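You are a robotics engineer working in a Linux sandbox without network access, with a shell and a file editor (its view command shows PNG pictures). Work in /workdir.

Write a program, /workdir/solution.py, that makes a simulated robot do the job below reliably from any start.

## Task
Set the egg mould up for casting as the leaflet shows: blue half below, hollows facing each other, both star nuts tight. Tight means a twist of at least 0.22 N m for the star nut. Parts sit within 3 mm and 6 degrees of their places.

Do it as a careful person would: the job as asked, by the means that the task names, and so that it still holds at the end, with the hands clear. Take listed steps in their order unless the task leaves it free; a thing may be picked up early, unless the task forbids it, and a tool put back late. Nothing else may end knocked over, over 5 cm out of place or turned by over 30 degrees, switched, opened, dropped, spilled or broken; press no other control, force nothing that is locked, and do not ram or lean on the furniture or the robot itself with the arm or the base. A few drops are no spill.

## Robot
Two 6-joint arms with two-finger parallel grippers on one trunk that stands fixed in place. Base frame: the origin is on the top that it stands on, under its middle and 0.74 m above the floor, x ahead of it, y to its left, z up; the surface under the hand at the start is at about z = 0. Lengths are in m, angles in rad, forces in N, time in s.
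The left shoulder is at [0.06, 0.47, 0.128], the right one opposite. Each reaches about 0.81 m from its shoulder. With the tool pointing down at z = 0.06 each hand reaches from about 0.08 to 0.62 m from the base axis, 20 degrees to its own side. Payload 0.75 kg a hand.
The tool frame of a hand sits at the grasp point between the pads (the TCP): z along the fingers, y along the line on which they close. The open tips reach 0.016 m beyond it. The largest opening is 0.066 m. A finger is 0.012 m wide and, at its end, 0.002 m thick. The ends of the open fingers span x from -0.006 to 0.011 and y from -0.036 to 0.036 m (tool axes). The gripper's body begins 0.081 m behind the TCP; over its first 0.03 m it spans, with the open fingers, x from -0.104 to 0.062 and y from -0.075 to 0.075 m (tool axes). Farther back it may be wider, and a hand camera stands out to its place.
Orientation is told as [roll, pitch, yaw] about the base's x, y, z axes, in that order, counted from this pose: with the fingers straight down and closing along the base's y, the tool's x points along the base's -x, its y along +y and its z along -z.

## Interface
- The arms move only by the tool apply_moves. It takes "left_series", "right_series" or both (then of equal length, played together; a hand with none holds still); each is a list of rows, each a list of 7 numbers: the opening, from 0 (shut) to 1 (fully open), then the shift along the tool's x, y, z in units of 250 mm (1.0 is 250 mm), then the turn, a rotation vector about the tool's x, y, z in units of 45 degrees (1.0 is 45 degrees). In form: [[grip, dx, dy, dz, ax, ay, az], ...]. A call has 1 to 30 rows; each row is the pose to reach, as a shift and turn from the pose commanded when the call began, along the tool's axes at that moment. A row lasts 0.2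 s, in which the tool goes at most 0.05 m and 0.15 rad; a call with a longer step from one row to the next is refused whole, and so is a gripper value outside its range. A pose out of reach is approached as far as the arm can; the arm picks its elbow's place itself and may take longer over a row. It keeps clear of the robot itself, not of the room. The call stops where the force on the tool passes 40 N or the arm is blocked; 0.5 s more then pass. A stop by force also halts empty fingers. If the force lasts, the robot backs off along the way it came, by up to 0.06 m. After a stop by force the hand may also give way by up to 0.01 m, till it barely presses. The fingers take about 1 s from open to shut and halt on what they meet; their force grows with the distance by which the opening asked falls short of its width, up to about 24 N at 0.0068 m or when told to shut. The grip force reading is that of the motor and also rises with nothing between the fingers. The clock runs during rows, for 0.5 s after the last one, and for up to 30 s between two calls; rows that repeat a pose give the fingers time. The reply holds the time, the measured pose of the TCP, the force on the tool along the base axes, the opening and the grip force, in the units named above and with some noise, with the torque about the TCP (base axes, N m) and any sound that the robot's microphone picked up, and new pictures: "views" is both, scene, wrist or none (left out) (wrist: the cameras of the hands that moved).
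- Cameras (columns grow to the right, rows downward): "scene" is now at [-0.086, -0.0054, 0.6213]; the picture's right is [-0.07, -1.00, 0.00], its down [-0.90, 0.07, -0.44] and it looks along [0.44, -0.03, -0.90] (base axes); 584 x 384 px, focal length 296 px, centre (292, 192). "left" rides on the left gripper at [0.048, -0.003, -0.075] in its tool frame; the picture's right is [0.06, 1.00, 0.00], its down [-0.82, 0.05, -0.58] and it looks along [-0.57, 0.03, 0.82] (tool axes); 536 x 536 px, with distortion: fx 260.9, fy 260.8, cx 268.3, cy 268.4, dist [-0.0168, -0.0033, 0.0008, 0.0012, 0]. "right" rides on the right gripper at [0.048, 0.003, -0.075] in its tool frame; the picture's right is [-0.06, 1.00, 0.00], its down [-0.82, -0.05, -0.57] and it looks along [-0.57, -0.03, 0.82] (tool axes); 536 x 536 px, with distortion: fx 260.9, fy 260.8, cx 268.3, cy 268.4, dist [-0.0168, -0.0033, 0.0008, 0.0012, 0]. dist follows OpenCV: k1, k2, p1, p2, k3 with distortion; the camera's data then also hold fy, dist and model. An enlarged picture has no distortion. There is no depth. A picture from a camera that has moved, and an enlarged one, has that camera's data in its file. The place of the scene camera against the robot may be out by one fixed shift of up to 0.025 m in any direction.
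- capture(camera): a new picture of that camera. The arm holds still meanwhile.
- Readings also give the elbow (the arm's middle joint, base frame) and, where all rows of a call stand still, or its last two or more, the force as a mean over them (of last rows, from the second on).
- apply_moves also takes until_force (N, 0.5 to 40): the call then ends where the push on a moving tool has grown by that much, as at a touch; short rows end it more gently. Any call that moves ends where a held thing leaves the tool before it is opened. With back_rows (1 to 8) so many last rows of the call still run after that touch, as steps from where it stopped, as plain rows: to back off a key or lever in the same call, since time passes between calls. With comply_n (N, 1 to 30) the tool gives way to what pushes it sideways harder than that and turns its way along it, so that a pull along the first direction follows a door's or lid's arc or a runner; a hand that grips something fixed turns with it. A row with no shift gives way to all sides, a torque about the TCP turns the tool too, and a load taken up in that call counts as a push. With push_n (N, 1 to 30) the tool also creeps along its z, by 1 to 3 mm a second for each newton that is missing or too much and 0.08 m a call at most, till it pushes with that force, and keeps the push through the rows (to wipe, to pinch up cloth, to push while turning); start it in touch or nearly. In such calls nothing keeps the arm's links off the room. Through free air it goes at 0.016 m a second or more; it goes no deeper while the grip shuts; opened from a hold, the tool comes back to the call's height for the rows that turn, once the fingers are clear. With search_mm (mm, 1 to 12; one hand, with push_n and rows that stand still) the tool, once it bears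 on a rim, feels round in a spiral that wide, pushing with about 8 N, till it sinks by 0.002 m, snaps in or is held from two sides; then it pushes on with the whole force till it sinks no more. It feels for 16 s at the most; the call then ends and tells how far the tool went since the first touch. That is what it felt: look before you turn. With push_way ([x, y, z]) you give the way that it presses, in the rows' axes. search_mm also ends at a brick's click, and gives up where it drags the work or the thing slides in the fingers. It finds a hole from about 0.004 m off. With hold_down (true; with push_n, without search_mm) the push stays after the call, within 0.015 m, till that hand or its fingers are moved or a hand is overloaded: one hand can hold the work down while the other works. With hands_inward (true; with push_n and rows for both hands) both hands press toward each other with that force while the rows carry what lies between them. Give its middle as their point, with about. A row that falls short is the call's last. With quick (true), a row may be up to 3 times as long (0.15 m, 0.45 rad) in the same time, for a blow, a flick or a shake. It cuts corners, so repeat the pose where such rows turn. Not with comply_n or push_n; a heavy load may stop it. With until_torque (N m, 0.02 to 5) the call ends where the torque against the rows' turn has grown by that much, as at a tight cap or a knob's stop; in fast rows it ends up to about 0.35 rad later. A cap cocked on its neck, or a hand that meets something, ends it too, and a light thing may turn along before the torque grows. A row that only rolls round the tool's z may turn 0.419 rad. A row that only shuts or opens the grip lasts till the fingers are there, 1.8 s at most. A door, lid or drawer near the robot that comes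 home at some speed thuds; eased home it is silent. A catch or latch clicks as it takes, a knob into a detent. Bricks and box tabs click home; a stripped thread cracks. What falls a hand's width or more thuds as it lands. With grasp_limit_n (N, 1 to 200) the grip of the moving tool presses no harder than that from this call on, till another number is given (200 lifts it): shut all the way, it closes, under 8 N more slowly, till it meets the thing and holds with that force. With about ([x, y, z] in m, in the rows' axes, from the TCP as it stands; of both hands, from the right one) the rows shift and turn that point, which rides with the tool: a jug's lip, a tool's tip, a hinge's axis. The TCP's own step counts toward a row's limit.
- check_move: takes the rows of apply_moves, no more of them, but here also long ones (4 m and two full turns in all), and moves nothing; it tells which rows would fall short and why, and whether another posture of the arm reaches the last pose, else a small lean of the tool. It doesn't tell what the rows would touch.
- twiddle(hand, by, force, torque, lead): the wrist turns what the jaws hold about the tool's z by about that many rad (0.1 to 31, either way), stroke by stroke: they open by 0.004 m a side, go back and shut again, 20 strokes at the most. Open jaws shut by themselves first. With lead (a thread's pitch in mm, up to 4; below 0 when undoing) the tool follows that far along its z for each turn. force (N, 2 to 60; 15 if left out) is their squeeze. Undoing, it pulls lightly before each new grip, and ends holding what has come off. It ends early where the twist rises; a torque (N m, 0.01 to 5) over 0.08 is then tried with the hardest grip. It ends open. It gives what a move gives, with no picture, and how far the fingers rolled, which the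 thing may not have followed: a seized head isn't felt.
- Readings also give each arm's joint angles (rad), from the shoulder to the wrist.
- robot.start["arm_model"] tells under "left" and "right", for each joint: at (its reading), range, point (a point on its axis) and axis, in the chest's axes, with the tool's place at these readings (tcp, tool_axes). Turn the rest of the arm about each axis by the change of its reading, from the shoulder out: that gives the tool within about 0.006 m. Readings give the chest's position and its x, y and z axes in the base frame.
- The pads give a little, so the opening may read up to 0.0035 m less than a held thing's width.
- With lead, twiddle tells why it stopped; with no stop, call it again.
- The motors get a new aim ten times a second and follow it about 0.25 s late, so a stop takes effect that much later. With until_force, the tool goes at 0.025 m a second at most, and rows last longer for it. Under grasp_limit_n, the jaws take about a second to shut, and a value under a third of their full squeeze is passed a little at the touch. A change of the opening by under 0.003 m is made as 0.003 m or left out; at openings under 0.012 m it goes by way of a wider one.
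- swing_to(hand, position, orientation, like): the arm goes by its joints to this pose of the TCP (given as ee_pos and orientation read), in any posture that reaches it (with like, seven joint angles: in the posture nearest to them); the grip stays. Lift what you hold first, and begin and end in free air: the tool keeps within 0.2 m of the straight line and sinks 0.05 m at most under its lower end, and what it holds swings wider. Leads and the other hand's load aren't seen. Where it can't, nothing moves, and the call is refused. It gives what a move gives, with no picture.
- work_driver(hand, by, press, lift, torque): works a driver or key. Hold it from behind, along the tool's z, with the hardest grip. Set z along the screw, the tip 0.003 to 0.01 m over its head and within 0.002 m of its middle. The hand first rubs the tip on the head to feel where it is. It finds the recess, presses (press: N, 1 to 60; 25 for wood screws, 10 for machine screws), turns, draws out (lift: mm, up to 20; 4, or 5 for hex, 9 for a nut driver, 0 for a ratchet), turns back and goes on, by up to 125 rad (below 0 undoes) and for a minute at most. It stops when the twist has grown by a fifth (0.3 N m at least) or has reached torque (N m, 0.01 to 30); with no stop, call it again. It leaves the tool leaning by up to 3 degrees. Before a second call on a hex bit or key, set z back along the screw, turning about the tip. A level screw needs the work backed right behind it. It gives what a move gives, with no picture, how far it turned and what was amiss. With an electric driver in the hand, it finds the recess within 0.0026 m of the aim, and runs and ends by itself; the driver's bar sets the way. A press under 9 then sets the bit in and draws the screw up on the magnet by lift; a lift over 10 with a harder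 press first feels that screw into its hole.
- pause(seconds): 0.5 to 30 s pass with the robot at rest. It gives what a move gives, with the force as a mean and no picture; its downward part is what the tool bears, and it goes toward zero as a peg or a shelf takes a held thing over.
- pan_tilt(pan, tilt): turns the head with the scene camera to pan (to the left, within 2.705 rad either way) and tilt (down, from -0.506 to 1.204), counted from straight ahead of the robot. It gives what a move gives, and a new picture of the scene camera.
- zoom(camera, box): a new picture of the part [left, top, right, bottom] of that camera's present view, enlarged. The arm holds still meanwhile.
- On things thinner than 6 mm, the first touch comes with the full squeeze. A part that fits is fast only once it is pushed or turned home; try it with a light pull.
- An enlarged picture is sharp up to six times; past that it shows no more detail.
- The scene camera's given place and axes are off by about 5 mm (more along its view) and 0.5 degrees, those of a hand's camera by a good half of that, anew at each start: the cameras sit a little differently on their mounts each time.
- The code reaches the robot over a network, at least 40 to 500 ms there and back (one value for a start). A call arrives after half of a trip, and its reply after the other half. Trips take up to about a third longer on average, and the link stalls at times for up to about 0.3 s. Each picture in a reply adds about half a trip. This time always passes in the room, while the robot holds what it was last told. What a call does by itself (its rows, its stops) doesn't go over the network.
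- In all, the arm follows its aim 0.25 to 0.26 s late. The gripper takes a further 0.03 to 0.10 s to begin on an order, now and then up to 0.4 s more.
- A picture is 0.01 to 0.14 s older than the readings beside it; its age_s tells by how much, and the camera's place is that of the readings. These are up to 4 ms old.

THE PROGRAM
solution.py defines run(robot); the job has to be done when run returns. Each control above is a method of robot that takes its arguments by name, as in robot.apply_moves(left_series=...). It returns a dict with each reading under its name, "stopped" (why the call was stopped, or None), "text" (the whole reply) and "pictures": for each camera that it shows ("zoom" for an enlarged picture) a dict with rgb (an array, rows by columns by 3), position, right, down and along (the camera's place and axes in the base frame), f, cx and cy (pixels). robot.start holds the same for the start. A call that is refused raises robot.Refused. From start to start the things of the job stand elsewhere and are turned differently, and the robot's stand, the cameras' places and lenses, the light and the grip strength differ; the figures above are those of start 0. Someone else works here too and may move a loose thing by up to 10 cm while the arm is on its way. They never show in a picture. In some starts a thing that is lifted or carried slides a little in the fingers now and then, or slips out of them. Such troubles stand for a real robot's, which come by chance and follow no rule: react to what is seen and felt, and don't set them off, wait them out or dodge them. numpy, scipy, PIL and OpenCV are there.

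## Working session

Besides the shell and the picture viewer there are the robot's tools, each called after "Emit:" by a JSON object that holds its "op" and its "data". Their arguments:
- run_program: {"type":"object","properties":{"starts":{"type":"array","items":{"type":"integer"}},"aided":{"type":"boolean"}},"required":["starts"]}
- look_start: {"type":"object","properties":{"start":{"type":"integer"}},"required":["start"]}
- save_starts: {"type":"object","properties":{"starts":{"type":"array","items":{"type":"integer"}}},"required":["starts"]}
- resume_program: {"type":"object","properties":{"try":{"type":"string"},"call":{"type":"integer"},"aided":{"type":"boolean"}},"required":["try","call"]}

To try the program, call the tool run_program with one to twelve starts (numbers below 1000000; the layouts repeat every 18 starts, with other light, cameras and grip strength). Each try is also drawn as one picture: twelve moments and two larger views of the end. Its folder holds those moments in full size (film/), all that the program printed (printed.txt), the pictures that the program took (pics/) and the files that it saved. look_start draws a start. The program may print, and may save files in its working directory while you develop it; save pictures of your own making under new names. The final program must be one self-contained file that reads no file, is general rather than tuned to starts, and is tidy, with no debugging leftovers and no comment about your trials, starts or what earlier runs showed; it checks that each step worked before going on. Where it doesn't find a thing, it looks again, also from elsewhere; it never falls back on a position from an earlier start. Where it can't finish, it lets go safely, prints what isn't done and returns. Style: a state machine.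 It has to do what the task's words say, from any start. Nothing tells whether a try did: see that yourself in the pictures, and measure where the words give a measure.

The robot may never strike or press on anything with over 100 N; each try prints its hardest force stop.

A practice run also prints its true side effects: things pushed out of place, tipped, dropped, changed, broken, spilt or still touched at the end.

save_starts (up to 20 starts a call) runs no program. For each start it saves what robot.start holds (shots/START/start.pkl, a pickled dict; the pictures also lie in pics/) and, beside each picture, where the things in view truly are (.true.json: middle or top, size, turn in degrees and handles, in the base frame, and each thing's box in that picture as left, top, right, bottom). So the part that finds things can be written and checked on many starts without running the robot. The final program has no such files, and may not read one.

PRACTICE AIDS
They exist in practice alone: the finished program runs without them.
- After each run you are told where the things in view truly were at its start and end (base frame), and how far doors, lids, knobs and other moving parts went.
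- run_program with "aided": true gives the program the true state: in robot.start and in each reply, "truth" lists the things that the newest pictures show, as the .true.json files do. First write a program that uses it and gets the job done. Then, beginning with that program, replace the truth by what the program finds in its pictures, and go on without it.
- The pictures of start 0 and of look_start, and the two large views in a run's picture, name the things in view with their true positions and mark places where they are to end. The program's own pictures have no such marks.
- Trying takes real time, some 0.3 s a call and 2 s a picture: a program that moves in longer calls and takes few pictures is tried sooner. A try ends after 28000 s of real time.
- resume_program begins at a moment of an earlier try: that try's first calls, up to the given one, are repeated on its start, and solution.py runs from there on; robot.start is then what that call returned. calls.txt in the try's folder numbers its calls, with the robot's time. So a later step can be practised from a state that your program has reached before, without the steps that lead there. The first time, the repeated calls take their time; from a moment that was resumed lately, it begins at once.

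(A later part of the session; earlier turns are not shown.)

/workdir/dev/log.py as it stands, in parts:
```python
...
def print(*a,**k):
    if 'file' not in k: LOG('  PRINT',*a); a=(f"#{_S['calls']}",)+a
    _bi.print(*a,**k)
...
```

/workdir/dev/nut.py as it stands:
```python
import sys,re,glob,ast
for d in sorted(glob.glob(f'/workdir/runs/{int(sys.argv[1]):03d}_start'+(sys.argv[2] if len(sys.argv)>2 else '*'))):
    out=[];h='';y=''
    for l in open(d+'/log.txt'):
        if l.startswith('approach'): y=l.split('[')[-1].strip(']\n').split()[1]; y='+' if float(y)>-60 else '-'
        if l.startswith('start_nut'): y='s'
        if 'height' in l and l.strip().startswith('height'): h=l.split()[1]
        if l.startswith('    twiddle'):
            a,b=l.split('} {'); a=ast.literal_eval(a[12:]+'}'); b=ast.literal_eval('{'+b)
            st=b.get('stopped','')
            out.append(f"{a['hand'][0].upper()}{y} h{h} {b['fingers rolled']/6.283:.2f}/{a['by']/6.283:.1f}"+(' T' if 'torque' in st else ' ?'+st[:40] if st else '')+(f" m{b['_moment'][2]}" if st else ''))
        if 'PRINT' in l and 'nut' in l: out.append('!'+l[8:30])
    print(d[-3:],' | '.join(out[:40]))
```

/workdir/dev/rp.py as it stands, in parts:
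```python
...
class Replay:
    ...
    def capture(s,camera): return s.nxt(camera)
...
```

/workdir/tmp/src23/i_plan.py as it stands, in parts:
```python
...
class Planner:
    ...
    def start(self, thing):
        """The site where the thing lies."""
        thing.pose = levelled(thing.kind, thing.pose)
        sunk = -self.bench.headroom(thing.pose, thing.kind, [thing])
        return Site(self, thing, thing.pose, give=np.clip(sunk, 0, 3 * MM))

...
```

```bash
cd /workdir && ls runs/023_start156 | grep -v '^v\|^ck' ; grep -n twiddle runs/023_start156/calls.txt | head -20; grep -n "twiddle" runs/023_start156/log.txt; grep -n "twiddle" runs/023_start159/log.txt
```

```text
calls.txt
film
film.png
first.pkl
fits.pkl
log.txt
pics
printed.txt
solution.py
337:337 642.6 s twiddle
383:383 776.9 s twiddle
394:394 862.6 s twiddle
409:409 954.9 s twiddle
422:422 1046.0 s twiddle
434:434 1108.7 s twiddle
448:448 1197.7 s twiddle
480:480 1266.7 s twiddle
493:493 1359.8 s twiddle
508:508 1401.6 s twiddle
519:519 1434.1 s twiddle
530:530 1467.5 s twiddle
541:541 1501.9 s twiddle
672:    twiddle {'hand': 'left', 'by': 12.566370614359172, 'lead': 1.25, 'torque': 0.3} {'_contact_force': [2.0, -3.8, 0.6], '_moment': [0.03, 0.09, -0.02], '_opening': 0.0655, 'fingers rolled': 2.059, 'strokes': 4}
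765:    twiddle {'hand': 'right', 'by': 12.566370614359172, 'lead': 1.25, 'torque': 0.3} {'_contact_force': [-0.5, -0.4, -0.8], '_moment': [-0.01, 0.03, -0.02], '_opening': 0.0493, 'fingers rolled': 12.566, 'strokes': 5}
793:    twiddle {'hand': 'left', 'by': 15.079644737231007, 'lead': 1.25, 'torque': 0.3} {'_contact_force': [0.6, -2.6, 0.7], '_moment': [0.01, 0.04, -0.01], '_opening': 0.066, 'fingers rolled': 7.697, 'strokes': 5}
828:    twiddle {'hand': 'right', 'by': 15.079644737231007, 'lead': 1.25, 'torque': 0.3} {'_contact_force': [2.3, 2.8, 1.4], '_moment': [-0.05, 0.08, 0.02], '_opening': 0.0496, 'fingers rolled': 15.08, 'strokes': 6}
860:    twiddle {'hand': 'left', 'by': 15.079644737231007, 'lead': 1.25, 'torque': 0.3} {'_contact_force': [-1.9, 3.7, -0.4], '_moment': [-0.09, -0.04, -0.01], '_opening': 0.0658, 'fingers rolled': 7.243, 'strokes': 6}
892:    twiddle {'hand': 'right', 'by': 8.287202914763027, 'lead': 1.25, 'torque': 0.3} {'_contact_force': [-1.6, -1.2, -0.2], '_moment': [0.03, -0.07, -0.05], '_opening': 0.0498, 'fingers rolled': 8.29, 'strokes': 5}
919:    twiddle {'hand': 'left', 'by': 15.079644737231007, 'lead': 1.25, 'torque': 0.3} {'_contact_force': [-0.2, -0.8, 0.0], '_moment': [0.1, 0.05, 0.04], '_opening': 0.0657, 'fingers rolled': 10.821, 'strokes': 4}
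985:    twiddle {'hand': 'right', 'by': 5.026548245743669, 'lead': 1.25, 'torque': 0.3} {'_contact_force': [-0.1, -0.1, -0.1], '_moment': [-0.03, 0.11, -0.01], '_opening': 0.0493, 'fingers rolled': 5.027, 'strokes': 4}
1017:    twiddle {'hand': 'left', 'by': 7.8275904625253006, 'lead': 1.25, 'torque': 0.3} {'_contact_force': [1.7, -3.0, 0.1], '_moment': [0.1, 0.04, 0.0], '_opening': 0.066, 'fingers rolled': 7.156, 'strokes': 5}
1051:    STOPPED twiddle the twist at the wrist rose to the torque asked for
1052:    twiddle {'hand': 'right', 'by': 5.026548245743669, 'lead': 1.25, 'torque': 0.3} {'stopped': 'the twist at the wrist rose to the torque asked for', '_contact_force': [1.1, 1.7, 0.7], '_moment': [-0.05, 0.09, -0.03], '_opening': 0.0516, 'fingers rolled': 0.14, 'strokes': 2}
1080:    STOPPED twiddle the twist at the wrist rose to the torque asked for
1081:    twiddle {'hand': 'left', 'by': 5.026548245743669, 'lead': 1.25, 'torque': 0.3} {'stopped': 'the twist at the wrist rose to the torque asked for', '_contact_force': [-1.2, 1.7, -1.3], '_moment': [-0.08, -0.04, 0.01], '_opening': 0.0524, 'fingers rolled': 0.122, 'strokes': 2}
1111:    STOPPED twiddle the twist at the wrist rose to the torque asked for
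1112:    twiddle {'hand': 'right', 'by': 5.026548245743669, 'lead': 1.25, 'torque': 0.3} {'stopped': 'the twist at the wrist rose to the torque asked for', '_contact_force': [-0.6, -0.3, -0.7], '_moment': [0.09, -0.07, 0.03], '_opening': 0.0525, 'fingers rolled': 0.122, 'strokes': 2}
1141:    STOPPED twiddle the twist at the wrist rose to the torque asked for
1142:    twiddle {'hand': 'left', 'by': 5.026548245743669, 'lead': 1.25, 'torque': 0.3} {'stopped': 'the twist at the wrist rose to the torque asked for', '_contact_force': [2.1, -3.2, 1.7], '_moment': [0.08, 0.09, 0.01], '_opening': 0.0524, 'fingers rolled': 0.716, 'strokes': 2}
674:    twiddle {'hand': 'left', 'by': 12.566370614359172, 'lead': 1.25, 'torque': 0.3} {'_contact_force': [2.3, -1.9, -0.4], '_moment': [0.03, 0.07, 0.0], '_opening': 0.049, 'fingers rolled': 12.566, 'strokes': 8}
783:    twiddle {'hand': 'right', 'by': 12.566370614359172, 'lead': 1.25, 'torque': 0.3} {'_contact_force': [0.2, -0.2, 1.2], '_moment': [-0.06, 0.01, 0.0], '_opening': 0.0493, 'fingers rolled': 12.566, 'strokes': 6}
820:    STOPPED twiddle the twist at the wrist rose to the torque asked for
821:    twiddle {'hand': 'left', 'by': 15.079644737231007, 'lead': 1.25, 'torque': 0.3} {'stopped': 'the twist at the wrist rose to the torque asked for', '_contact_force': [0.5, 0.4, -0.8], '_moment': [-0.03, 0.01, -0.01], '_opening': 0.0655, 'fingers rolled': 9.617, 'strokes': 6}
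851:    twiddle {'hand': 'right', 'by': 15.079644737231007, 'lead': 1.25, 'torque': 0.3} {'_contact_force': [-2.5, -2.0, -1.6], '_moment': [0.02, -0.02, 0.03], '_opening': 0.0493, 'fingers rolled': 15.08, 'strokes': 6}
884:    twiddle {'hand': 'right', 'by': 7.055870583503504, 'lead': 1.25, 'torque': 0.3} {'_contact_force': [0.7, 0.7, 0.5], '_moment': [-0.01, -0.03, 0.0], '_opening': 0.0493, 'fingers rolled': 7.051, 'strokes': 4}
914:    twiddle {'hand': 'right', 'by': 5.026548245743669, 'lead': 1.25, 'torque': 0.3} {'_contact_force': [-0.1, -0.6, -0.4], '_moment': [0.08, -0.06, 0.01], '_opening': 0.0518, 'fingers rolled': 5.027, 'strokes': 3}
944:    STOPPED twiddle the twist at the wrist rose to the torque asked for
945:    twiddle {'hand': 'right', 'by': 5.026548245743669, 'lead': 1.25, 'torque': 0.3} {'stopped': 'the twist at the wrist rose to the torque asked for', '_contact_force': [-0.7, -1.4, -0.5], '_moment': [0.08, -0.07, 0.01], '_opening': 0.0493, 'fingers rolled': 2.496, 'strokes': 3}
974:    STOPPED twiddle the twist at the wrist rose to the torque asked for
975:    twiddle {'hand': 'left', 'by': 9.293287917299958, 'lead': 1.25, 'torque': 0.3} {'stopped': 'the twist at the wrist rose to the torque asked for', '_contact_force': [-2.0, 1.7, 0.1], '_moment': [-0.09, -0.03, 0.01], '_opening': 0.0522, 'fingers rolled': 8.063, 'strokes': 7}
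1005:    STOPPED twiddle the twist at the wrist rose to the torque asked for
1006:    twiddle {'hand': 'right', 'by': 5.026548245743669, 'lead': 1.25, 'torque': 0.3} {'stopped': 'the twist at the wrist rose to the torque asked for', '_contact_force': [1.1, 0.2, 0.1], '_moment': [-0.13, 0.07, 0.04], '_opening': 0.0514, 'fingers rolled': 0.419, 'strokes': 2}
```

```bash
cd /workdir && python3 dev/nut.py 023 | cut -c1-700; python3 dev/nut.py 022 | cut -c1-600
```

```text
144 Rs h8.1 2.00/2.0 | Ls h8.0 2.00/2.0 | R- h5.3 2.33/2.4 | L+ h5.1 2.40/2.4 | R- h2.4 1.46/1.5 | L+ h1.6 0.84/0.8 | R- h0.2 0.65/0.8 T m-0.05 | L+ h0.1 0.80/0.8 | L+ h1.1 0.19/0.8 T m-0.02 | R- h-0.2 0.06/0.8 T m0.02 | L+ h0.7 0.02/0.8 T m0.02
145 Rs h7.6 2.00/2.0 | Ls h8.6 2.00/2.0 | R- h5.1 2.12/2.4 | L+ h6.1 2.40/2.4 | R- h1.9 1.07/1.1 | L+ h1.9 1.04/1.0 | R- h0.8 0.80/0.8 | L+ h0.5 0.66/0.8 T m0.04 | R- h-0.1 0.36/0.8 ?the grip shut on nothing m-0.04 | !withdraw: the star nut | !the star nut is not to | R- h-0.2 0.00/0.8 T m-0.01 | L+ h-0.1 0.03/0.8 T m0.0 | R- h0.1 0.00/0.8 T m0.01
147 Ls h8.6 2.00/2.0 | Rs h16.0 1.86/2.0 | L+ h5.8 2.40/2.4 | R- h5.7 2.40/2.4 | L+ h1.8 0.96/1.0 | R- h2.4 1.45/1.4 | L+ h1.1 0.80/0.8 | R- h0.9 0.80/0.8 | L+ h-0.5 0.00/0.8 T m0.02 | R- h0.2 0.02/0.8 T m-0.01 | L+ h0.0 0.00/0.8 T m-0.02 | R- h0.5 0.00/0.8 T m-0.02
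148 Ls h7.7 0.31/2.0 ?the grip shut on nothing m0.01 | Rs h8.0 2.00/2.0 | L+ h-2.1 0.80/0.8 | R- h4.4 1.39/2.4 | L+ h-2.9 0.80/0.8 | R- h2.9 1.82/1.8 | L+ h-3.4 0.80/0.8 | R- h1.5 0.80/0.8 | L+ h-3.2 0.80/0.8 | R- h-0.2 0.80/0.8 | L+ h1.0 0.80/0.8 | R- h-1.2 0.59/0.8 T m-0.03 | L+ h2.8 1.77/1.8 | L+ h4.6 2.40/2.4 | L+ h7.4 2.40/2.4 | !descend: the star nut  | L+ h5.9 2.40/2.4 | L+ h7.0 2.40/2.4 | L+ h6.6 2.40/2.4 | L+ h3.3 2.13/2.1 | !withdraw: the star nut | !the star nut is not to | L+ h5.0 2.40/2.4 | L+ h6.1 2.40/2.4 | L+ h5.4 2.22/2.4 | L+ h4.0 2.40/2.4 | !withdraw: the star nut | !the star nut is not to | L+ h6.5 2.40/2.4 | L+ h7.0 2.40/2.4 | L+ h7.6 2.40/2.4 | L+ h6.1 2.40/2.4 | !withd
149 Ls h9.2 2.00/2.0 | Rs h7.7 2.00/2.0 | L+ h5.6 2.40/2.4 | R- h4.9 2.40/2.4 | L+ h1.7 0.88/0.9 | R- h1.7 0.87/0.9 | L+ h0.4 0.80/0.8 | R- h0.8 0.80/0.8 | L+ h-0.4 0.23/0.8 T m0.02 | R- h-0.0 0.40/0.8 T m0.01 | L+ h-0.3 0.02/0.8 T m-0.02 | R- h-0.1 0.03/0.8 T m-0.02
150 Ls h7.8 2.00/2.0 | Rs h9.3 2.00/2.0 | L+ h5.8 2.40/2.4 | R- h5.5 2.40/2.4 | L+ h2.1 1.23/1.2 | R- h2.2 1.32/1.3 | L+ h0.8 0.80/0.8 | R- h0.7 0.55/0.8 T m0.03 | L+ h0.0 0.00/0.8 T m0.02 | R- h0.3 0.02/0.8 T m-0.02 | L+ h0.4 0.00/0.8 T m-0.01
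153 Ls h8.2 2.00/2.0 | Rs h8.1 2.00/2.0 | L+ h5.9 2.40/2.4 | R- h5.2 2.40/2.4 | L+ h2.5 1.54/1.5 | R- h2.2 1.25/1.3 | L+ h0.7 0.53/0.8 T m0.0 | R- h0.5 0.56/0.8 T m-0.01 | L+ h0.4 0.02/0.8 T m-0.01 | R- h0.8 0.00/0.8 T m-0.02
156 Ls h7.9 0.33/2.0 | Rs h7.9 2.00/2.0 | L+ h7.5 1.23/2.4 | R- h5.4 2.40/2.4 | L+ h6.1 1.15/2.4 | R- h2.2 1.32/1.3 | L+ h5.0 1.72/2.4 | !withdraw: the star nut | !the star nut is not to | R- h0.6 0.80/0.8 | L+ h2.2 1.14/1.2 | R- h-0.2 0.02/0.8 T m-0.03 | L+ h0.2 0.02/0.8 T m0.01 | R- h0.4 0.02/0.8 T m0.03 | L+ h0.5 0.11/0.8 T m0.01
157 Ls h9.0 2.00/2.0 | Rs h8.5 2.00/2.0 | L+ h5.2 2.40/2.4 | R- h5.5 2.40/2.4 | L+ h2.0 1.11/1.1 | R- h2.1 1.19/1.2 | L+ h1.0 0.68/0.8 T m-0.06 | R- h0.4 0.75/0.8 ?the grip shut on nothing m0.02 | !withdraw: the star nut | !the star nut is not to | R- h-0.1 0.02/0.8 T m-0.01 | L+ h-0.3 0.08/0.8 T m0.03 | R- h0.0 0.03/0.8 T m0.0
159 Ls h7.3 2.00/2.0 | Rs h8.1 2.00/2.0 | L+ h4.5 1.53/2.4 T m-0.01 | R- h5.5 2.40/2.4 | R- h2.0 1.12/1.1 | R- h0.7 0.80/0.8 | R- h-0.2 0.40/0.8 T m0.01 | L+ h2.4 1.28/1.5 T m0.01 | R- h-0.7 0.07/0.8 T m0.04
160 Rs h7.8 2.00/2.0 | Rs h8.1 0.88/2.0 | R- h4.9 2.40/2.4 | L+ h7.3 1.45/2.4 | R- h2.2 1.31/1.3 | L+ h5.3 1.53/2.4 | R- h0.5 0.80/0.8 | L+ h2.9 1.57/1.8 T m0.0 | R- h-0.7 0.02/0.8 T m0.0 | L+ h0.9 0.13/0.8 T m-0.01 | R- h-0.3 0.02/0.8 T m-0.03
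161 Ls h8.8 0.49/2.0 | Rs h9.0 2.00/2.0 | L+ h7.1 2.40/2.4 | R- h5.4 2.40/2.4 | L+ h4.7 2.40/2.4 | R- h2.3 1.39/1.4 | L+ h3.2 0.99/2.1 T m-0.04 | R- h1.2 0.60/0.8 T m0.02 | L+ h-0.4 0.03/0.8 T m0.01 | R- h0.8 0.08/0.8 T m-0.01
126 
```

```bash
cd /workdir && cp solution.py tmp/sol23.py && cat > solution.py <<'EOF'
import numpy as np
def run(robot):
    print(robot.start["text"])
    r = robot.twiddle(hand="left", by=12.566370614359172, lead=1.25, torque=0.3)
    print(r["text"])
    r = robot.capture(camera="left")
    r = robot.twiddle(hand="left", by=3.0, lead=1.25, torque=0.3)
    print(r["text"])
    r = robot.capture(camera="left")
EOF
sed -n 640,700p runs/023_start156/log.txt | cut -c1-220; sed -n 330,340p runs/023_start156/calls.txt
```

```text
    v95 base ok s0.98 n48 u0.6 [0.4 0.1 0.2][-0.1  0.1  0.1]
carry_over #324 t555
sight #326 t560
    v96 held star nut ok s0.83 n70 u0.4 [-0.0 -0.0 -0.1][ 0.1 -0.2  0.0]
    v96 base ok s0.99 n63 u0.8 [-0.3  0.3 -0.9][0.1 0.0 0.1]
    v96 clamp plate ok s0.74 n110 u0.7 [ 0.3 -0.2  0.4][-0.0  0.1  0.0]
    v96 jacket ok s0.60 n54 u2.8 [ 0.5  0.3 -0.5][ 0.1  0.8 -0.2]
    v96 jacket ok s0.91 n24 u1.8 [ 0.3 -1.1 -0.3][ 0.0 -0.1 -0.1]
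    v96 pink half ok s0.82 n25 u2.0 [-0.9  0.1  0.1][-0.0 -0.1  0.2]
    v96 spacer ok s0.78 n36 u0.7 [-0.1  0.3  0.0][0.1 0.3 0.0]
align #327 t560
      line [ -1.0  -0.3 -12.6][0.3 0.2 0.8] left [-1.0 -0.6  1.1][-0.3 -0.1  0.2]
      line [-1.0 -0.6  1.1][-0.3 -0.1  0.2] left [-0.4 -0.5 -0.8][0.1 0.0 0.2]
    v97 held star nut ok s0.82 n70 u0.2 [ 0.0 -0.0 -0.1][0.1 0.0 0.0]
    v97 base ok s0.97 n58 u0.6 [-0.0 -0.0 -0.4][ 0.1  0.0 -0.0]
    v97 clamp plate ok s0.76 n106 u0.7 [ 0.1 -0.2  0.3][-0.1 -0.0  0.0]
    v97 jacket ok s0.54 n52 u1.8 [ 0.1  0.6 -0.2][-0.0  0.4 -0.1]
    v97 jacket ok s0.94 n23 u1.9 [-0.1 -1.1 -0.2][ 0.1 -0.0 -0.1]
    v97 spacer ok s0.77 n34 u0.4 [-0.1  0.1  0.2][ 0.1  0.1 -0.0]
      line [-0.5 -0.6 -5.8][ 0.1 -0.1  0.2] left [-0.4 -1.0 -0.0][-0.1 -0.1  0.1]
      line [-0.4 -1.0 -0.0][-0.1 -0.1  0.1] left [-0.8  0.1 -0.3][-0.0  0.0  0.1]
      line [-0.8  0.1 -0.3][-0.0  0.0  0.1] left [-0.6  0.3  0.9][0.1 0.1 0.0]
    v98 held star nut ok s0.83 n70 u0.2 [ 0.0 -0.0 -0.1][ 0.0 -0.0 -0.0]
    v98 base ok s0.98 n55 u0.6 [-0.2 -0.2  0.1][ 0.1  0.1 -0.1]
    v98 clamp plate ok s0.75 n102 u0.9 [ 0.2  0.2 -0.2][-0.1 -0.1  0.1]
    v98 jacket ok s0.57 n47 u2.0 [ 0.1  0.6 -0.3][0.0 0.5 0.0]
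    v98 jacket ok s0.93 n23 u1.4 [-0.2 -0.8 -0.1][ 0.1 -0.0 -0.1]
insert #334 t570
      line [ -0.2   0.1 -12.1][ 0.1  0.3 -0.1] left [-0.6 -0.0 -0.9][-0.1  0.1 -0.2] press
      height 7.9
start_nut #335 t573
      height 7.9
    twiddle {'hand': 'left', 'by': 12.566370614359172, 'lead': 1.25, 'torque': 0.3} {'_contact_force': [2.0, -3.8, 0.6], '_moment': [0.03, 0.09, -0.02], '_opening': 0.0655, 'fingers rolled': 2.059, 'strokes': 4}
withdraw #337 t643
      line [ 0.0  0.0 35.0][0.0 0.0 0.0] left [ 0.2 -0.0 -1.6][-0.1 -0.1  0.4]
    v99 base ok s0.96 n74 u0.7 [-0.1  0.1 -0.5][-0.0  0.1  0.0]
    v99 clamp plate ok s0.89 n83 u0.7 [-0.2  0.0  0.4][-0.1  0.1 -0.0]
    v99 jacket ok s0.71 n26 u2.3 [-0.8  0.2  0.1][0.0 0.2 0.3]
    v99 pink half ok s0.89 n20 u2.8 [ 0.6  1.2 -0.1][-0.1  0.4 -0.0]
    v99 star nut ok s0.79 n86 u1.9 [ 0.6 -0.7  1.0][ 0.5 -0.1  5.2]
approach #339 t645 left star nut relay lean 20 [561.5 136.1   8.5]
    anchor True 1 [-2.3 -2.2 -2.2][ 0.6 -0.9  0.3]
    v100 star nut ok s0.83 n84 u0.4 [-0.6 -0.2 -0.1][ 0.0  0.2 -0.2]
descend #343 t655
      line [ -2.9  -4.0 -20.1][-0.3  0.7 -1.1] left [-0.3 -1.5 -0.4][-0.1 -0.0 -0.3]
    v101 star nut ok s0.82 n83 u0.3 [ 0.0 -0.2 -0.1][ 0.0 -0.1 -0.1]
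      line [-0.4 -1.7 -2.6][-0.1 -0.1 -0.4] left [-0.5 -0.5 -0.3][-0.0 -0.0 -0.2]
      line [ -0.5  -0.5 -22.3][-0.0 -0.0 -0.2] left [ 1.3 -0.7  0.1][-0.0 -0.1 -0.2]
    v102 star nut ok s0.78 n83 u0.4 [ 0.1  0.1 -0.3][ 0.1  0.0 -0.1]
      line [ 1.5 -0.6 -0.2][ 0.0 -0.1 -0.3] left [ 0.6 -0.0 -0.3][ 0.1  0.1 -0.1]
grasp #349 t664
      fingers 0 -> 32.3 moved [ 0.4 -0.1  0.2][-0.0 -0.1  0.0]
      line [ 0.0  0.0 45.0][0.0 0.0 0.0] left [ 0.3 -0.4 -0.8][ 0.1  0.1 -0.2]
    v103 held star nut ok s0.77 n72 u0.2 [ 0.2 -0.0 -0.1][-0.0  0.3 -0.1]
carry_over #352 t667
put_down #354 t673
    v104 held star nut ok s0.83 n73 u0.6 [ 0.2  0.0 -0.2][ 0.0  0.3 -0.1]
    anchor True 9 [0.4 6.3 2.0][-0.9  0.0 -0.5]
    v104 base ok s0.92 n54 u1.5 [-0.5 -0.0  0.2][-0.0 -0.7 -0.5]
    v104 clamp plate ok s0.93 n50 u1.2 [ 0.2 -0.1  0.5][-0.1  0.4 -0.1]
    v104 jacket ok s0.87 n20 u0.7 [-0.3  0.3  0.2][-0.0  0.0  0.1]
330 564.5 s capture
331 566.9 s apply_moves
332 568.6 s apply_moves
333 570.2 s apply_moves
334 570.4 s capture
335 573.1 s apply_moves
336 574.7 s apply_moves
337 642.6 s twiddle
338 644.6 s apply_moves
339 644.8 s capture
340 646.5 s check_move
```

Emit:
{"op": "resume_program", "data": {"try": "023_start156", "call": 336}}

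```text
start 156: the program ran to its end; ended at 671 s after 4 calls; force stops 0; side effects: none; picture: runs/024_start156/film.png
truly, at the start (base frame, m): lower mould half middle [0.091, 0.14, 0.011], turned -96.0 degrees; upper mould half middle [0.307, 0.224, 0.011], turned -101.0 degrees; clamp plate middle [0.444, -0.19, 0.005], turned -88.0 degrees; guide pin middle [0.287, -0.337, 0.03], turned -91.0 degrees; mould jacket middle [0.462, 0.258, 0.011], turned -173.0 degrees; spacer middle [0.114, -0.083, 0.005], turned 41.0 degrees; core pin middle [0.071, -0.344, 0.007], turned -99.0 degrees; pouring spout middle [0.188, -0.22, 0.025], turned 175.0 degrees; guide pin middle [0.341, -0.338, 0.03], turned -91.0 degrees; mould jacket middle [0.499, -0.487, 0.011], turned -126.0 degrees; spacer middle [0.172, -0.031, 0.005], turned -53.0 degrees; core pin middle [0.211, -0.317, 0.007], turned -39.0 degrees; pouring spout middle [0.478, -0.257, 0.025], turned 87.0 degrees; star nut middle [0.56, 0.135, 0.009], turned 31.0 degrees; star nut middle [0.191, 0.046, 0.009], turned 88.0 degrees; long clock hand middle [0.371, 0.523, 0.005], turned -90.0 degrees
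truly, at the end (base frame, m): upper mould half middle [0.325, -0.114, 0.053], turned 90.0 degrees; clamp plate middle [0.323, -0.113, 0.069], turned -90.0 degrees; mould jacket middle [0.325, -0.114, 0.052], turned 90.0 degrees; spacer middle [0.323, -0.23, 0.079], turned 40.0 degrees; core pin middle [0.071, -0.344, 0.007], turned -99.0 degrees; pouring spout middle [0.188, -0.22, 0.025], turned 175.0 degrees; mould jacket middle [0.325, -0.112, 0.031], turned -90.0 degrees; spacer middle [0.323, 0.005, 0.079], turned 53.0 degrees; core pin middle [0.211, -0.317, 0.007], turned -39.0 degrees; pouring spout middle [0.478, -0.257, 0.025], turned 87.0 degrees; star nut middle [0.323, 0.006, 0.097], turned -93.0 degrees; mould base middle [0.323, -0.112, 0.049], turned -90.0 degrees; pin block middle [0.313, -0.406, 0.012], turned -91.0 degrees; leaflet middle [0.628, -0.13, 0.133], turned -88.0 degrees; folded green t-shirt middle [0.203, -0.795, 0.031], turned -89.0 degrees; folded green t-shirt middle [0.213, -0.791, 0.01], turned -91.0 degrees
0.2]
left_mean force: [1.69, -2.65, 0.58]
left_moment: [0.2, 0.13, -0.06]
left_opening: 0.0316
left_grip_force: 32.6
left_joint angles: [1.056, 0.681, 0.0, 0.934, -0.03, 1.539, -2.604]
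left_elbow: [0.1761, 0.2661, 0.3238]
right_ee_pos: [0.2581, -0.4809, 0.3021]
right_orientation: [0.005, 0.019, -0.035]
right_contact_force: [-0.5, 0.6, -0.2]
right_mean force: [-0.13, -0.26, -0.15]
right_moment: [0.0, -0.02, 0.0]
right_opening: 0.0384
right_grip_force: 0.1
right_joint angles: [-0.059, -0.483, 0.0, 1.784, 0.005, 1.862, -0.024]
right_elbow: [-0.0268, -0.4648, 0.421]
left joints allow a turn about the tool's z of: [0.349, -5.585]
chest position: [-0.0001, -0.0001, 0.1279]
chest axes: [[1.0, 0.0, 0.0], [0.0, 1.0, 0.0], [0.0, 0.0, 1.0]]
head pan, tilt: [-0.002, 0.949]
clock: 643.9
left_ee_pos: [0.3256, 0.0109, 0.1002]
left_orientation: [-0.037, 0.012, 2.634]
left_contact_force: [-0.9, 1.2, -0.2]
left_mean force: [-0.54, 0.32, -0.15]
left_moment: [-0.09, -0.07, 0.03]
left_opening: 0.066
left_grip_force: 0.1
left_joint angles: [1.059, 0.672, 0.0, 0.984, -0.038, 1.494, -2.587]
left_elbow: [0.174, 0.2659, 0.3259]
right_ee_pos: [0.2581, -0.4809, 0.3021]
right_orientation: [0.005, 0.019, -0.035]
right_contact_force: [-1.3, -0.5, -0.7]
right_mean force: [0.04, 0.05, -0.08]
right_moment: [0.01, 0.0, -0.01]
right_opening: 0.0384
right_grip_force: 0.0
right_joint angles: [-0.059, -0.483, 0.0, 1.784, 0.005, 1.862, -0.024]
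right_elbow: [-0.0268, -0.4648, 0.421]
chest position: [-0.0001, -0.0001, 0.1279]
chest axes: [[1.0, 0.0, 0.0], [0.0, 1.0, 0.0], [0.0, 0.0, 1.0]]
head pan, tilt: [-0.002, 0.949]
fingers rolled: 5.62
strokes: 4
clock: 670.3
left_ee_pos: [0.3267, 0.0103, 0.1039]
left_orientation: [-0.035, 0.016, 2.786]
left_contact_force: [-2.0, 3.2, -1.0]
left_mean force: [-1.93, 3.5, -0.36]
left_moment: [-0.04, 0.0, 0.01]
left_opening: 0.0499
left_grip_force: 0.0
left_joint angles: [1.059, 0.677, 0.0, 0.963, -0.037, 1.51, -2.436]
left_elbow: [0.1751, 0.2658, 0.325]
right_ee_pos: [0.2581, -0.4809, 0.3021]
right_orientation: [0.005, 0.019, -0.035]
right_contact_force: [-0.7, -0.9, -0.5]
right_mean force: [-0.11, 0.21, 0.07]
right_moment: [0.0, 0.0, 0.02]
right_opening: 0.0384
right_grip_force: 0.2
right_joint angles: [-0.059, -0.483, 0.0, 1.784, 0.005, 1.862, -0.024]
right_elbow: [-0.0268, -0.4648, 0.421]
chest position: [-0.0001, -0.0001, 0.1279]
chest axes: [[1.0, 0.0, 0.0], [0.0, 1.0, 0.0], [0.0, 0.0, 1.0]]
head pan, tilt: [-0.002, 0.949]
fingers rolled: 3.002
strokes: 3
```

```bash
cd /workdir && cp tmp/sol23.py solution.py && cat > dev/nut2.py <<'EOF'
import sys,glob,ast
for d in sorted(glob.glob(f'/workdir/runs/{int(sys.argv[1]):03d}_start'+(sys.argv[2] if len(sys.argv)>2 else '*'))):
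    calls=[l.split() for l in open(d+'/calls.txt') if l[0].isdigit()]
    dur=[(int(c[0]),float(c[1])-float(p[1])) for p,c in zip(calls,calls[1:]) if c[3]=='twiddle']
    tw=[]
    for l in open(d+'/log.txt'):
        if l.startswith('    twiddle'):
            a,b=l.split('} {'); tw.append((ast.literal_eval(a[12:]+'}'),ast.literal_eval('{'+b)))
    print(d[-3:])
    for (n,t),(a,b) in list(zip(dur,tw))[:14]:
        print(f"  #{n} {a['hand']:5} by {a['by']:5.2f} rolled {b['fingers rolled']:5.2f} strokes {b['strokes']} {t:5.1f}s open {b['_opening']*1e3:.1f} {b.get('stopped','')[:28]}")
EOF
python3 dev/nut2.py 23 '1[45][4569]'; python3 dev/nut2.py 23 '16*'; python3 dev/nut2.py 23 157
```

```text
144
  #321 right by 12.57 rolled 12.57 strokes 5  66.0s open 66.0 
  #347 left  by 12.57 rolled 12.57 strokes 5  56.3s open 66.0 
  #358 right by 15.08 rolled 14.66 strokes 6  69.3s open 65.8 
  #369 left  by 15.08 rolled 15.08 strokes 6  54.4s open 49.5 
  #382 right by  9.17 rolled  9.16 strokes 4  47.2s open 65.8 
  #395 left  by  5.27 rolled  5.27 strokes 3  28.0s open 49.3 
  #407 right by  5.03 rolled  4.10 strokes 4  26.7s open 49.7 the twist at the wrist rose 
  #418 left  by  5.03 rolled  5.03 strokes 3  42.3s open 65.6 
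  #429 left  by  5.03 rolled  1.17 strokes 2  17.6s open 52.4 the twist at the wrist rose 
  #440 right by  5.03 rolled  0.40 strokes 2  14.7s open 51.5 the twist at the wrist rose 
  #451 left  by  5.03 rolled  0.12 strokes 2  13.6s open 49.5 the twist at the wrist rose 
145
  #328 right by 12.57 rolled 12.57 strokes 5  54.2s open 49.3 
  #353 left  by 12.57 rolled 12.57 strokes 6  53.3s open 51.8 
  #364 right by 15.08 rolled 13.30 strokes 5  85.7s open 65.4 
  #377 left  by 15.08 rolled 15.08 strokes 6  56.2s open 49.6 
  #389 right by  6.75 rolled  6.75 strokes 4  31.5s open 51.8 
  #403 left  by  6.57 rolled  6.56 strokes 3  21.4s open 49.9 
  #414 right by  5.03 rolled  5.03 strokes 3  20.8s open 51.8 
  #427 left  by  5.03 rolled  4.17 strokes 4  28.7s open 49.6 the twist at the wrist rose 
  #439 right by  5.03 rolled  2.27 strokes 2  27.5s open 0.0 the grip shut on nothing
  #471 right by  5.03 rolled  0.00 strokes 2  14.0s open 50.2 the twist at the wrist rose 
  #484 left  by  5.03 rolled  0.19 strokes 2  14.0s open 49.9 the twist at the wrist rose 
  #497 right by  5.03 rolled  0.00 strokes 2  13.8s open 50.2 the twist at the wrist rose 
149
  #385 left  by 12.57 rolled 12.57 strokes 5  49.8s open 66.0 
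  #416 right by 12.57 rolled 12.57 strokes 6  52.5s open 48.3 
  #428 left  by 15.08 rolled 15.08 strokes 6  54.9s open 49.3 
  #443 right by 15.08 rolled 15.08 strokes 7  65.0s open 49.3 
  #455 left  by  5.53 rolled  5.53 strokes 3  25.1s open 65.5 
  #469 right by  5.48 rolled  5.48 strokes 3  20.5s open 49.3 
  #483 left  by  5.03 rolled  5.03 strokes 3  20.1s open 51.7 
  #494 right by  5.03 rolled  5.03 strokes 3  20.4s open 49.5 
  #505 left  by  5.03 rolled  1.45 strokes 3  17.0s open 52.0 the twist at the wrist rose 
  #517 right by  5.03 rolled  2.53 strokes 3  26.1s open 66.0 the twist at the wrist rose 
  #530 left  by  5.03 rolled  0.14 strokes 2  13.3s open 50.3 the twist at the wrist rose 
  #543 right by  5.03 rolled  0.17 strokes 2  13.2s open 50.1 the twist at the wrist rose 
156
  #337 left  by 12.57 rolled  2.06 strokes 4  67.9s open 65.5 
  #383 right by 12.57 rolled 12.57 strokes 5  52.9s open 49.3 
  #394 left  by 15.08 rolled  7.70 strokes 5  68.0s open 66.0 
  #409 right by 15.08 rolled 15.08 strokes 6  65.3s open 49.6 
  #422 left  by 15.08 rolled  7.24 strokes 6  68.1s open 65.8 
  #434 right by  8.29 rolled  8.29 strokes 5  42.3s open 49.8 
  #448 left  by 15.08 rolled 10.82 strokes 4  65.4s open 65.7 
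  #480 right by  5.03 rolled  5.03 strokes 4  29.2s open 49.3 
  #493 left  by  7.83 rolled  7.16 strokes 5  70.5s open 66.0 
  #508 right by  5.03 rolled  0.14 strokes 2  14.6s open 51.6 the twist at the wrist rose 
  #519 left  by  5.03 rolled  0.12 strokes 2  14.7s open 52.4 the twist at the wrist rose 
  #530 right by  5.03 rolled  0.12 strokes 2  14.8s open 52.5 the twist at the wrist rose 
  #541 left  by  5.03 rolled  0.72 strokes 2  16.9s open 52.4 the twist at the wrist rose 
159
  #344 left  by 12.57 rolled 12.57 strokes 8  69.1s open 49.0 
  #390 right by 12.57 rolled 12.57 strokes 6  52.9s open 49.3 
  #404 left  by 15.08 rolled  9.62 strokes 6  83.0s open 65.5 the twist at the wrist rose 
  #415 right by 15.08 rolled 15.08 strokes 6  55.5s open 49.3 
  #428 right by  7.06 rolled  7.05 strokes 4  30.5s open 49.3 
  #439 right by  5.03 rolled  5.03 strokes 3  28.4s open 51.8 
  #450 right by  5.03 rolled  2.50 strokes 3  18.7s open 49.3 the twist at the wrist rose 
  #461 left  by  9.29 rolled  8.06 strokes 7  57.8s open 52.2 the twist at the wrist rose 
  #475 right by  5.03 rolled  0.42 strokes 2  14.3s open 51.4 the twist at the wrist rose 
160
  #332 right by 12.57 rolled 12.57 strokes 5  43.6s open 48.4 
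  #358 right by 12.57 rolled  5.51 strokes 4  72.5s open 66.0 
  #371 right by 15.08 rolled 15.08 strokes 6  55.3s open 49.4 
  #384 left  by 15.08 rolled  9.11 strokes 8  70.6s open 66.0 
  #397 right by  8.24 rolled  8.24 strokes 4  40.9s open 49.7 
  #411 left  by 15.08 rolled  9.62 strokes 5  72.3s open 66.0 
  #426 right by  5.03 rolled  5.03 strokes 3  20.3s open 49.4 
  #440 left  by 11.44 rolled  9.84 strokes 5  78.7s open 66.0 the twist at the wrist rose 
  #453 right by  5.03 rolled  0.12 strokes 2  14.5s open 51.5 the twist at the wrist rose 
  #467 left  by  5.03 rolled  0.84 strokes 2  16.7s open 49.4 the twist at the wrist rose 
  #482 right by  5.03 rolled  0.12 strokes 2  14.5s open 52.5 the twist at the wrist rose 
161
  #347 left  by 12.57 rolled  3.07 strokes 3  61.0s open 66.0 
  #381 right by 12.57 rolled 12.57 strokes 5  43.7s open 49.5 
  #394 left  by 15.08 rolled 15.08 strokes 6  63.4s open 66.0 
  #407 right by 15.08 rolled 15.08 strokes 6  56.0s open 52.4 
  #421 left  by 15.08 rolled 15.08 strokes 6  55.4s open 52.2 
  #432 right by  8.77 rolled  8.76 strokes 4  32.7s open 49.5 
  #446 left  by 12.93 rolled  6.21 strokes 5  40.0s open 52.0 the twist at the wrist rose 
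  #457 right by  5.03 rolled  3.77 strokes 4  43.0s open 65.8 the twist at the wrist rose 
  #470 left  by  5.03 rolled  0.19 strokes 2  23.0s open 49.2 the twist at the wrist rose 
  #482 right by  5.03 rolled  0.52 strokes 2  15.9s open 49.7 the twist at the wrist rose 
157
  #341 left  by 12.57 rolled 12.57 strokes 5  52.6s open 52.4 
  #368 right by 12.57 rolled 12.57 strokes 6  53.4s open 49.5 
  #380 left  by 15.08 rolled 15.08 strokes 6  55.8s open 49.5 
  #395 right by 15.08 rolled 15.08 strokes 7  64.6s open 49.8 
  #410 left  by  6.95 rolled  6.95 strokes 4  30.4s open 49.5 
  #422 right by  7.48 rolled  7.49 strokes 4  31.4s open 51.9 
  #434 left  by  5.03 rolled  4.29 strokes 4  28.5s open 49.5 the twist at the wrist rose 
  #446 right by  5.03 rolled  4.71 strokes 3  37.6s open 0.0 the grip shut on nothing
  #478 right by  5.03 rolled  0.12 strokes 2  13.8s open 50.0 the twist at the wrist rose 
  #492 left  by  5.03 rolled  0.51 strokes 2  17.0s open 49.6 the twist at the wrist rose 
  #503 right by  5.03 rolled  0.19 strokes 2  14.0s open 50.2 the twist at the wrist rose 
```

View /workdir/runs/024_start156/film.png

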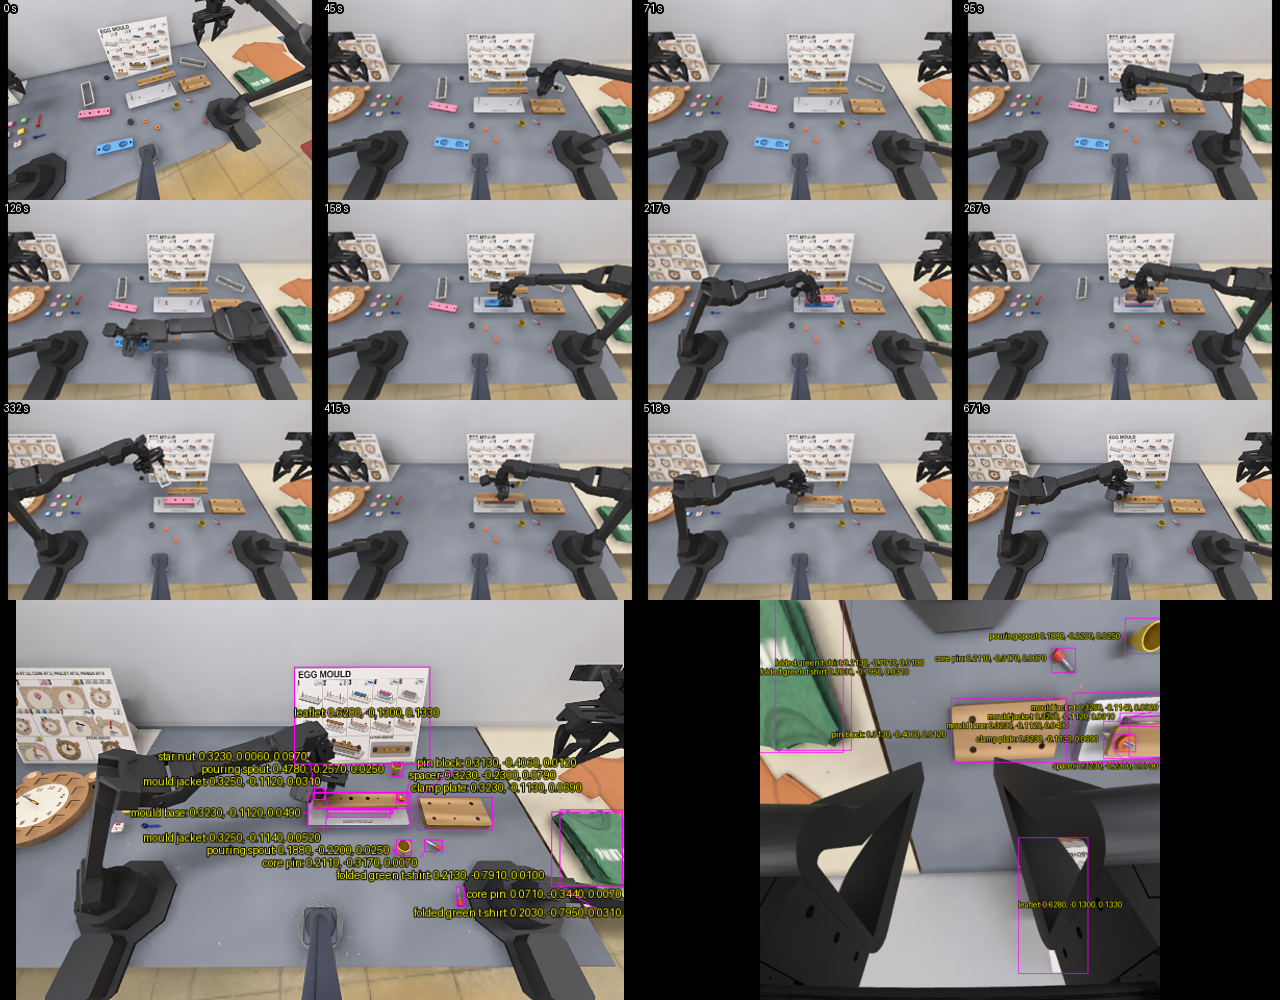

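```bash
cd /workdir && ls runs/024_start156 runs/024_start156/pics runs/024_start156/film; head -20 runs/024_start156/printed.txt; tail -5 runs/024_start156/calls.txt
```

```text
runs/024_start156:
calls.txt
film
film.png
pics
printed.txt
solution.py

runs/024_start156/film:
00_0s.png
01_45s.png
02_71s.png
03_95s.png
04_126s.png
05_158s.png
06_217s.png
07_267s.png
08_332s.png
09_415s.png
10_518s.png
11_671s.png

runs/024_start156/pics:
383_left.json
383_left.png
385_left.json
385_left.png
clock: 574.7
left_ee_pos: [0.3277, 0.0096, 0.1114]
left_orientation: [-0.031, 0.005, 2.623]
left_contact_force: [2.0, -3.7, 0.2]
left_mean force: [1.69, -2.65, 0.58]
left_moment: [0.2, 0.13, -0.06]
left_opening: 0.0316
left_grip_force: 32.6
left_joint angles: [1.056, 0.681, 0.0, 0.934, -0.03, 1.539, -2.604]
left_elbow: [0.1761, 0.2661, 0.3238]
right_ee_pos: [0.2581, -0.4809, 0.3021]
right_orientation: [0.005, 0.019, -0.035]
right_contact_force: [-0.5, 0.6, -0.2]
right_mean force: [-0.13, -0.26, -0.15]
right_moment: [0.0, -0.02, 0.0]
right_opening: 0.0384
right_grip_force: 0.1
right_joint angles: [-0.059, -0.483, 0.0, 1.784, 0.005, 1.862, -0.024]
right_elbow: [-0.0268, -0.4648, 0.421]
left joints allow a turn about the tool's z of: [0.349, -5.585]
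336 574.7 s apply_moves
337 643.9 s twiddle
338 644.1 s capture
339 670.3 s twiddle
340 670.6 s capture
```

```bash
cd /workdir && sed -n 660,790p runs/023_start148/log.txt | cut -c1-170 | grep -v "jacket\|pink\|clamp\|line " | head -90; cat dev/vm.py
```

```text
descend #336 t510
    v94 star nut ok s0.80 n86 u1.7 [1.2 0.0 0.2][0.1 0.4 0.0]
    v95 star nut ok s0.79 n85 u0.7 [ 0.5 -0.2 -0.1][ 0.0 -0.0  0.1]
grasp #340 t515
      fingers 0 -> 31.7 moved [ 0.4 -0.2  0.1][ 0.0 -0.2  0.6]
    v96 held star nut ok s0.88 n69 u0.7 [-0.2 -0.4  0.1][ 0.8 -1.0 -0.3]
carry_over #343 t518
    STOPPED apply_moves stopped in row 4 (left hand): the held thing left the tool; the commanded pose is now the measured one
  EXC Trouble('the left arm was stopped: stopped in row 4 (left hand): the held thing left the tool; the commanded pose is now the measured one')
  PRINT carry_over: the left arm was stopped: stopped in row 4 (left hand): the held thing left the tool; the commanded pose is now the measured one
recover #345 t521
      fingers 0 -> 0.0 moved [ 0.0  0.1 -0.1][0.0 0.0 0.0]
survey #347 t524
    v97 base ok s0.89 n208 u0.8 [-0.1 -0.0  0.4][-0.0 -0.2  0.0]
    v97 leaflet ok s0.97 n61 u4.9 [-4.9  0.6  4.8][-0.0 -0.3 -0.0]
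    v97 pin block ok s0.96 n263 u0.3 [-0.4 -0.3 -0.0][-0.0 -0.0  0.1]
    v97 spout ok s0.92 n118 u0.6 [-0.4  0.6  0.0][-0.1 -0.1 -0.0]
    v97 spout ok s0.90 n112 u0.6 [-0.5  0.4 -0.1][-0.1 -0.0 -0.0]
    v97 star nut ok s0.90 n88 u0.5 [-0.1  0.4  0.4][-0.0  0.0 -0.1]
    v97 core pin ok s0.74 n67 u0.4 [-0.6  0.1 -0.1][0.1 0.0 0.2]
    v97 core pin ok s0.74 n57 u1.0 [-0.2  0.8 -0.1][ 0.0  0.0 -1.0]
    v97 star nut ok s0.80 n81 u0.6 [0.5 1.4 0.3][ 0.0 -0.1 -2.4]
    LOCATE star nut True 0.71 of 14 at [194.5 163.4   8.5] tilt 0
inspect #355 t531
    v98 base ok s0.88 n223 u0.2 [-0.1  0.0  0.1][-0.0 -0.0 -0.0]
    v98 spacer ok s0.94 n75 u0.1 [ 0.0 -0.0 -0.1][-0.0 -0.0  0.0]
    v98 spacer ok s0.91 n76 u0.2 [-0.0 -0.0 -0.0][ 0.0 -0.1  0.0]
approach #358 t535 left star nut seat lean 0 [194.6 163.4   8.5]
    v99 base ok s0.98 n47 u1.0 [ 0.2  0.8 -0.3][0.1 0.2 0.4]
    v99 star nut ok s0.62 n87 u1.1 [ 1.5  0.9 -0.9][0.0 0.1 0.3]
descend #361 t543
    v100 base ok s0.96 n33 u0.7 [ 0.4  0.3 -0.1][ 0.0 -0.0  0.2]
    v100 star nut ok s0.68 n86 u1.1 [-0.1 -0.3 -1.0][0.0 0.1 0.2]
    v101 star nut ok s0.69 n86 u1.1 [ 0.3 -0.0 -0.9][-0.1  0.1  0.2]
grasp #366 t550
      fingers 0 -> 33.5 moved [ 0.1 -0.1  0.1][0.0 0.0 0.0]
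    v102 held star nut ok s0.77 n83 u0.5 [-0.4 -0.0  0.7][ 0.2  0.1 -0.0]
    v102 base ok s0.98 n53 u0.8 [-0.5 -0.0 -0.2][0.1 0.2 0.0]
carry_over #369 t553
sight #371 t558
    v103 held star nut NO s0.27 n66 u0.4 [ 0.1 -0.0  0.2][ 0.1 -0.1 -0.0]
    v103 base ok s0.70 n136 u0.5 [-0.2 -0.1 -0.2][-0.0  0.0 -0.2]
    v103 spacer ok s0.71 n24 u2.8 [-0.4  1.5 -0.9][-0.2 -0.1  0.0]
align #372 t558
    JUMP from s0.30
    v104 held star nut ok s0.45 n68 u3.1 [-4.4  0.3  0.9][0.2 2.9 0.2]
    v104 base ok s0.69 n139 u1.6 [ 0.2 -0.9 -0.8][0.1 0.0 0.0]
    v104 spacer ok s0.71 n28 u2.1 [-0.1  1.0 -0.6][-0.1 -0.1  0.0]
    v105 held star nut NO s0.45 n69 u1.1 [-0.8  0.1  1.3][ 0.2 -0.2  0.0]
    v105 base ok s0.92 n138 u2.0 [ 0.5 -1.2 -0.8][0.1 0.1 0.0]
    v105 spacer ok s0.69 n21 u2.4 [-0.0  1.5 -0.2][-0.1 -0.1  0.0]
insert #378 t566
      height 7.7
start_nut #379 t568
      height 7.7
    STOPPED twiddle the grip shut on nothing
    twiddle {'hand': 'left', 'by': 12.566370614359172, 'lead': 1.25, 'torque': 0.3} {'stopped': 'the grip shut on nothing', '_contact_force': [0.6, 1.6, -0.3], '_moment':
withdraw #381 t593
    v106 base ok s0.99 n82 u0.9 [-0.2 -0.2 -0.6][ 0.2  0.2 -0.0]
    JUMP from s0.63
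    v106 star nut ok s0.69 n69 u1.6 [-1.0  1.0 -6.1][0.6 0.1 1.3]
approach #383 t594 right star nut seat lean 0 [ 155.8 -151.1    8.6]
    anchor True 5 [-4.9  2.6  1.6][-0.2  0.0 -0.8]
    v107 star nut ok s0.74 n87 u0.8 [0.1 1.1 0.5][ 0.1 -0.4 -0.2]
    v107 core pin ok s0.59 n91 u2.0 [-0.9  0.3 -1.7][0.7 0.2 0.9]
descend #387 t606
    v108 star nut ok s0.81 n86 u1.0 [0.2 0.1 1.1][0.0 0.2 0.1]
    v108 core pin ok s0.58 n80 u1.7 [-0.1 -0.7 -1.6][0.5 0.1 0.2]
    v109 star nut ok s0.77 n85 u0.8 [0.2 0.1 0.7][0.0 0.2 0.2]
    v109 core pin ok s0.60 n34 u1.5 [-0.6  0.0 -0.0][0.0 0.0 0.4]
grasp #393 t614
      fingers 0 -> 31.7 moved [ 0.0 -0.2  0.1][-0.1 -0.0  0.1]
    v110 held star nut ok s0.84 n70 u0.8 [ 0.4 -0.3  0.0][ 0.2 -0.7 -0.8]
    v110 core pin ok s0.58 n91 u1.3 [ 1.1 -0.3 -0.3][ 0.2 -0.1 -0.0]
carry_over #396 t618
sight #398 t622
    v111 held star nut ok s0.81 n71 u0.5 [ 0.1  0.0 -0.2][-0.1 -0.1 -0.2]
    v111 base ok s0.98 n85 u1.0 [ 0.4  0.2 -1.0][-0.4 -0.1 -0.2]
    v111 pin block ok s0.94 n106 u1.1 [ 0.3 -0.9  0.1][-0.2 -0.2 -0.2]
    v111 core pin ok s0.61 n76 u1.9 [ 0.2 -1.3 -0.4][-0.0 -0.0  0.8]
    v111 spacer ok s0.82 n34 u1.5 [-0.4  1.0  0.2][-0.1 -0.1 -0.0]
align #399 t622
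    v112 held star nut ok s0.82 n70 u0.4 [ 0.0 -0.0 -0.1][-0.2 -0.0 -0.1]
    v112 base ok s0.99 n70 u0.8 [ 0.2  0.1 -0.7][-0.0 -0.1 -0.0]
    v112 pin block ok s0.94 n97 u0.7 [-0.2  0.3  0.1][-0.1 -0.1  0.0]
    v112 core pin ok s0.59 n77 u1.0 [-0.2 -0.1 -0.0][-0.0  0.0  0.4]
    v112 spacer ok s0.73 n33 u0.6 [-0.2  0.3  0.2][ 0.0  0.1 -0.0]
    v113 held star nut ok s0.81 n70 u0.3 [-0.0  0.0 -0.1][-0.1  0.1 -0.1]
# usage: vm.py RUN[:start] COLS SCALE [crop x0,y0,x1,y1] ids
import sys; exec(open('/workdir/dev/util.py').read())
d=rundir(sys.argv[1]); cols=int(sys.argv[2]); sc=float(sys.argv[3]); a=sys.argv[4:]; crop=None
if ',' in a[0]: crop=[int(x) for x in a[0].split(',')]; a=a[1:]
ims=[]
for k in a:
    im=cv2.imread(f'{d}/v{int(k):03d}.jpg')[...,::-1]
    if crop: im=im[crop[1]:crop[3],crop[0]:crop[2]]
    im=cv2.resize(im,None,fx=sc,fy=sc,interpolation=cv2.INTER_AREA); cv2.putText(im,k,(4,16),0,.6,(255,0,255),2); ims.append(im)
tile(ims,cols)
```

```bash
cd /workdir && python3 dev/vm.py 23:148 3 1.0 340,330,740,730 95 96 99 101 102 103; ls runs/023_start148/pics | sed -n 205,262p | grep png | tr '\n' ' '
```

```text
1158_left.png 1160_left.png 1162_left.png 1167_left.png 116_left.png 1170_left.png 1172_left.png 1175_left.png 1180_left.png 1183_left.png 1185_left.png 1187_left.png 1191_left.png 1194_left.png 1196_left.png 1198_left.png 1204_left.png 1207_left.png 1209_left.png 1211_left.png 1218_left.png 1221_left.png 1223_left.png 1225_left.png 1228_left.png 1231_left.png 1233_left.png 1235_left.png 1239_left.png 
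```

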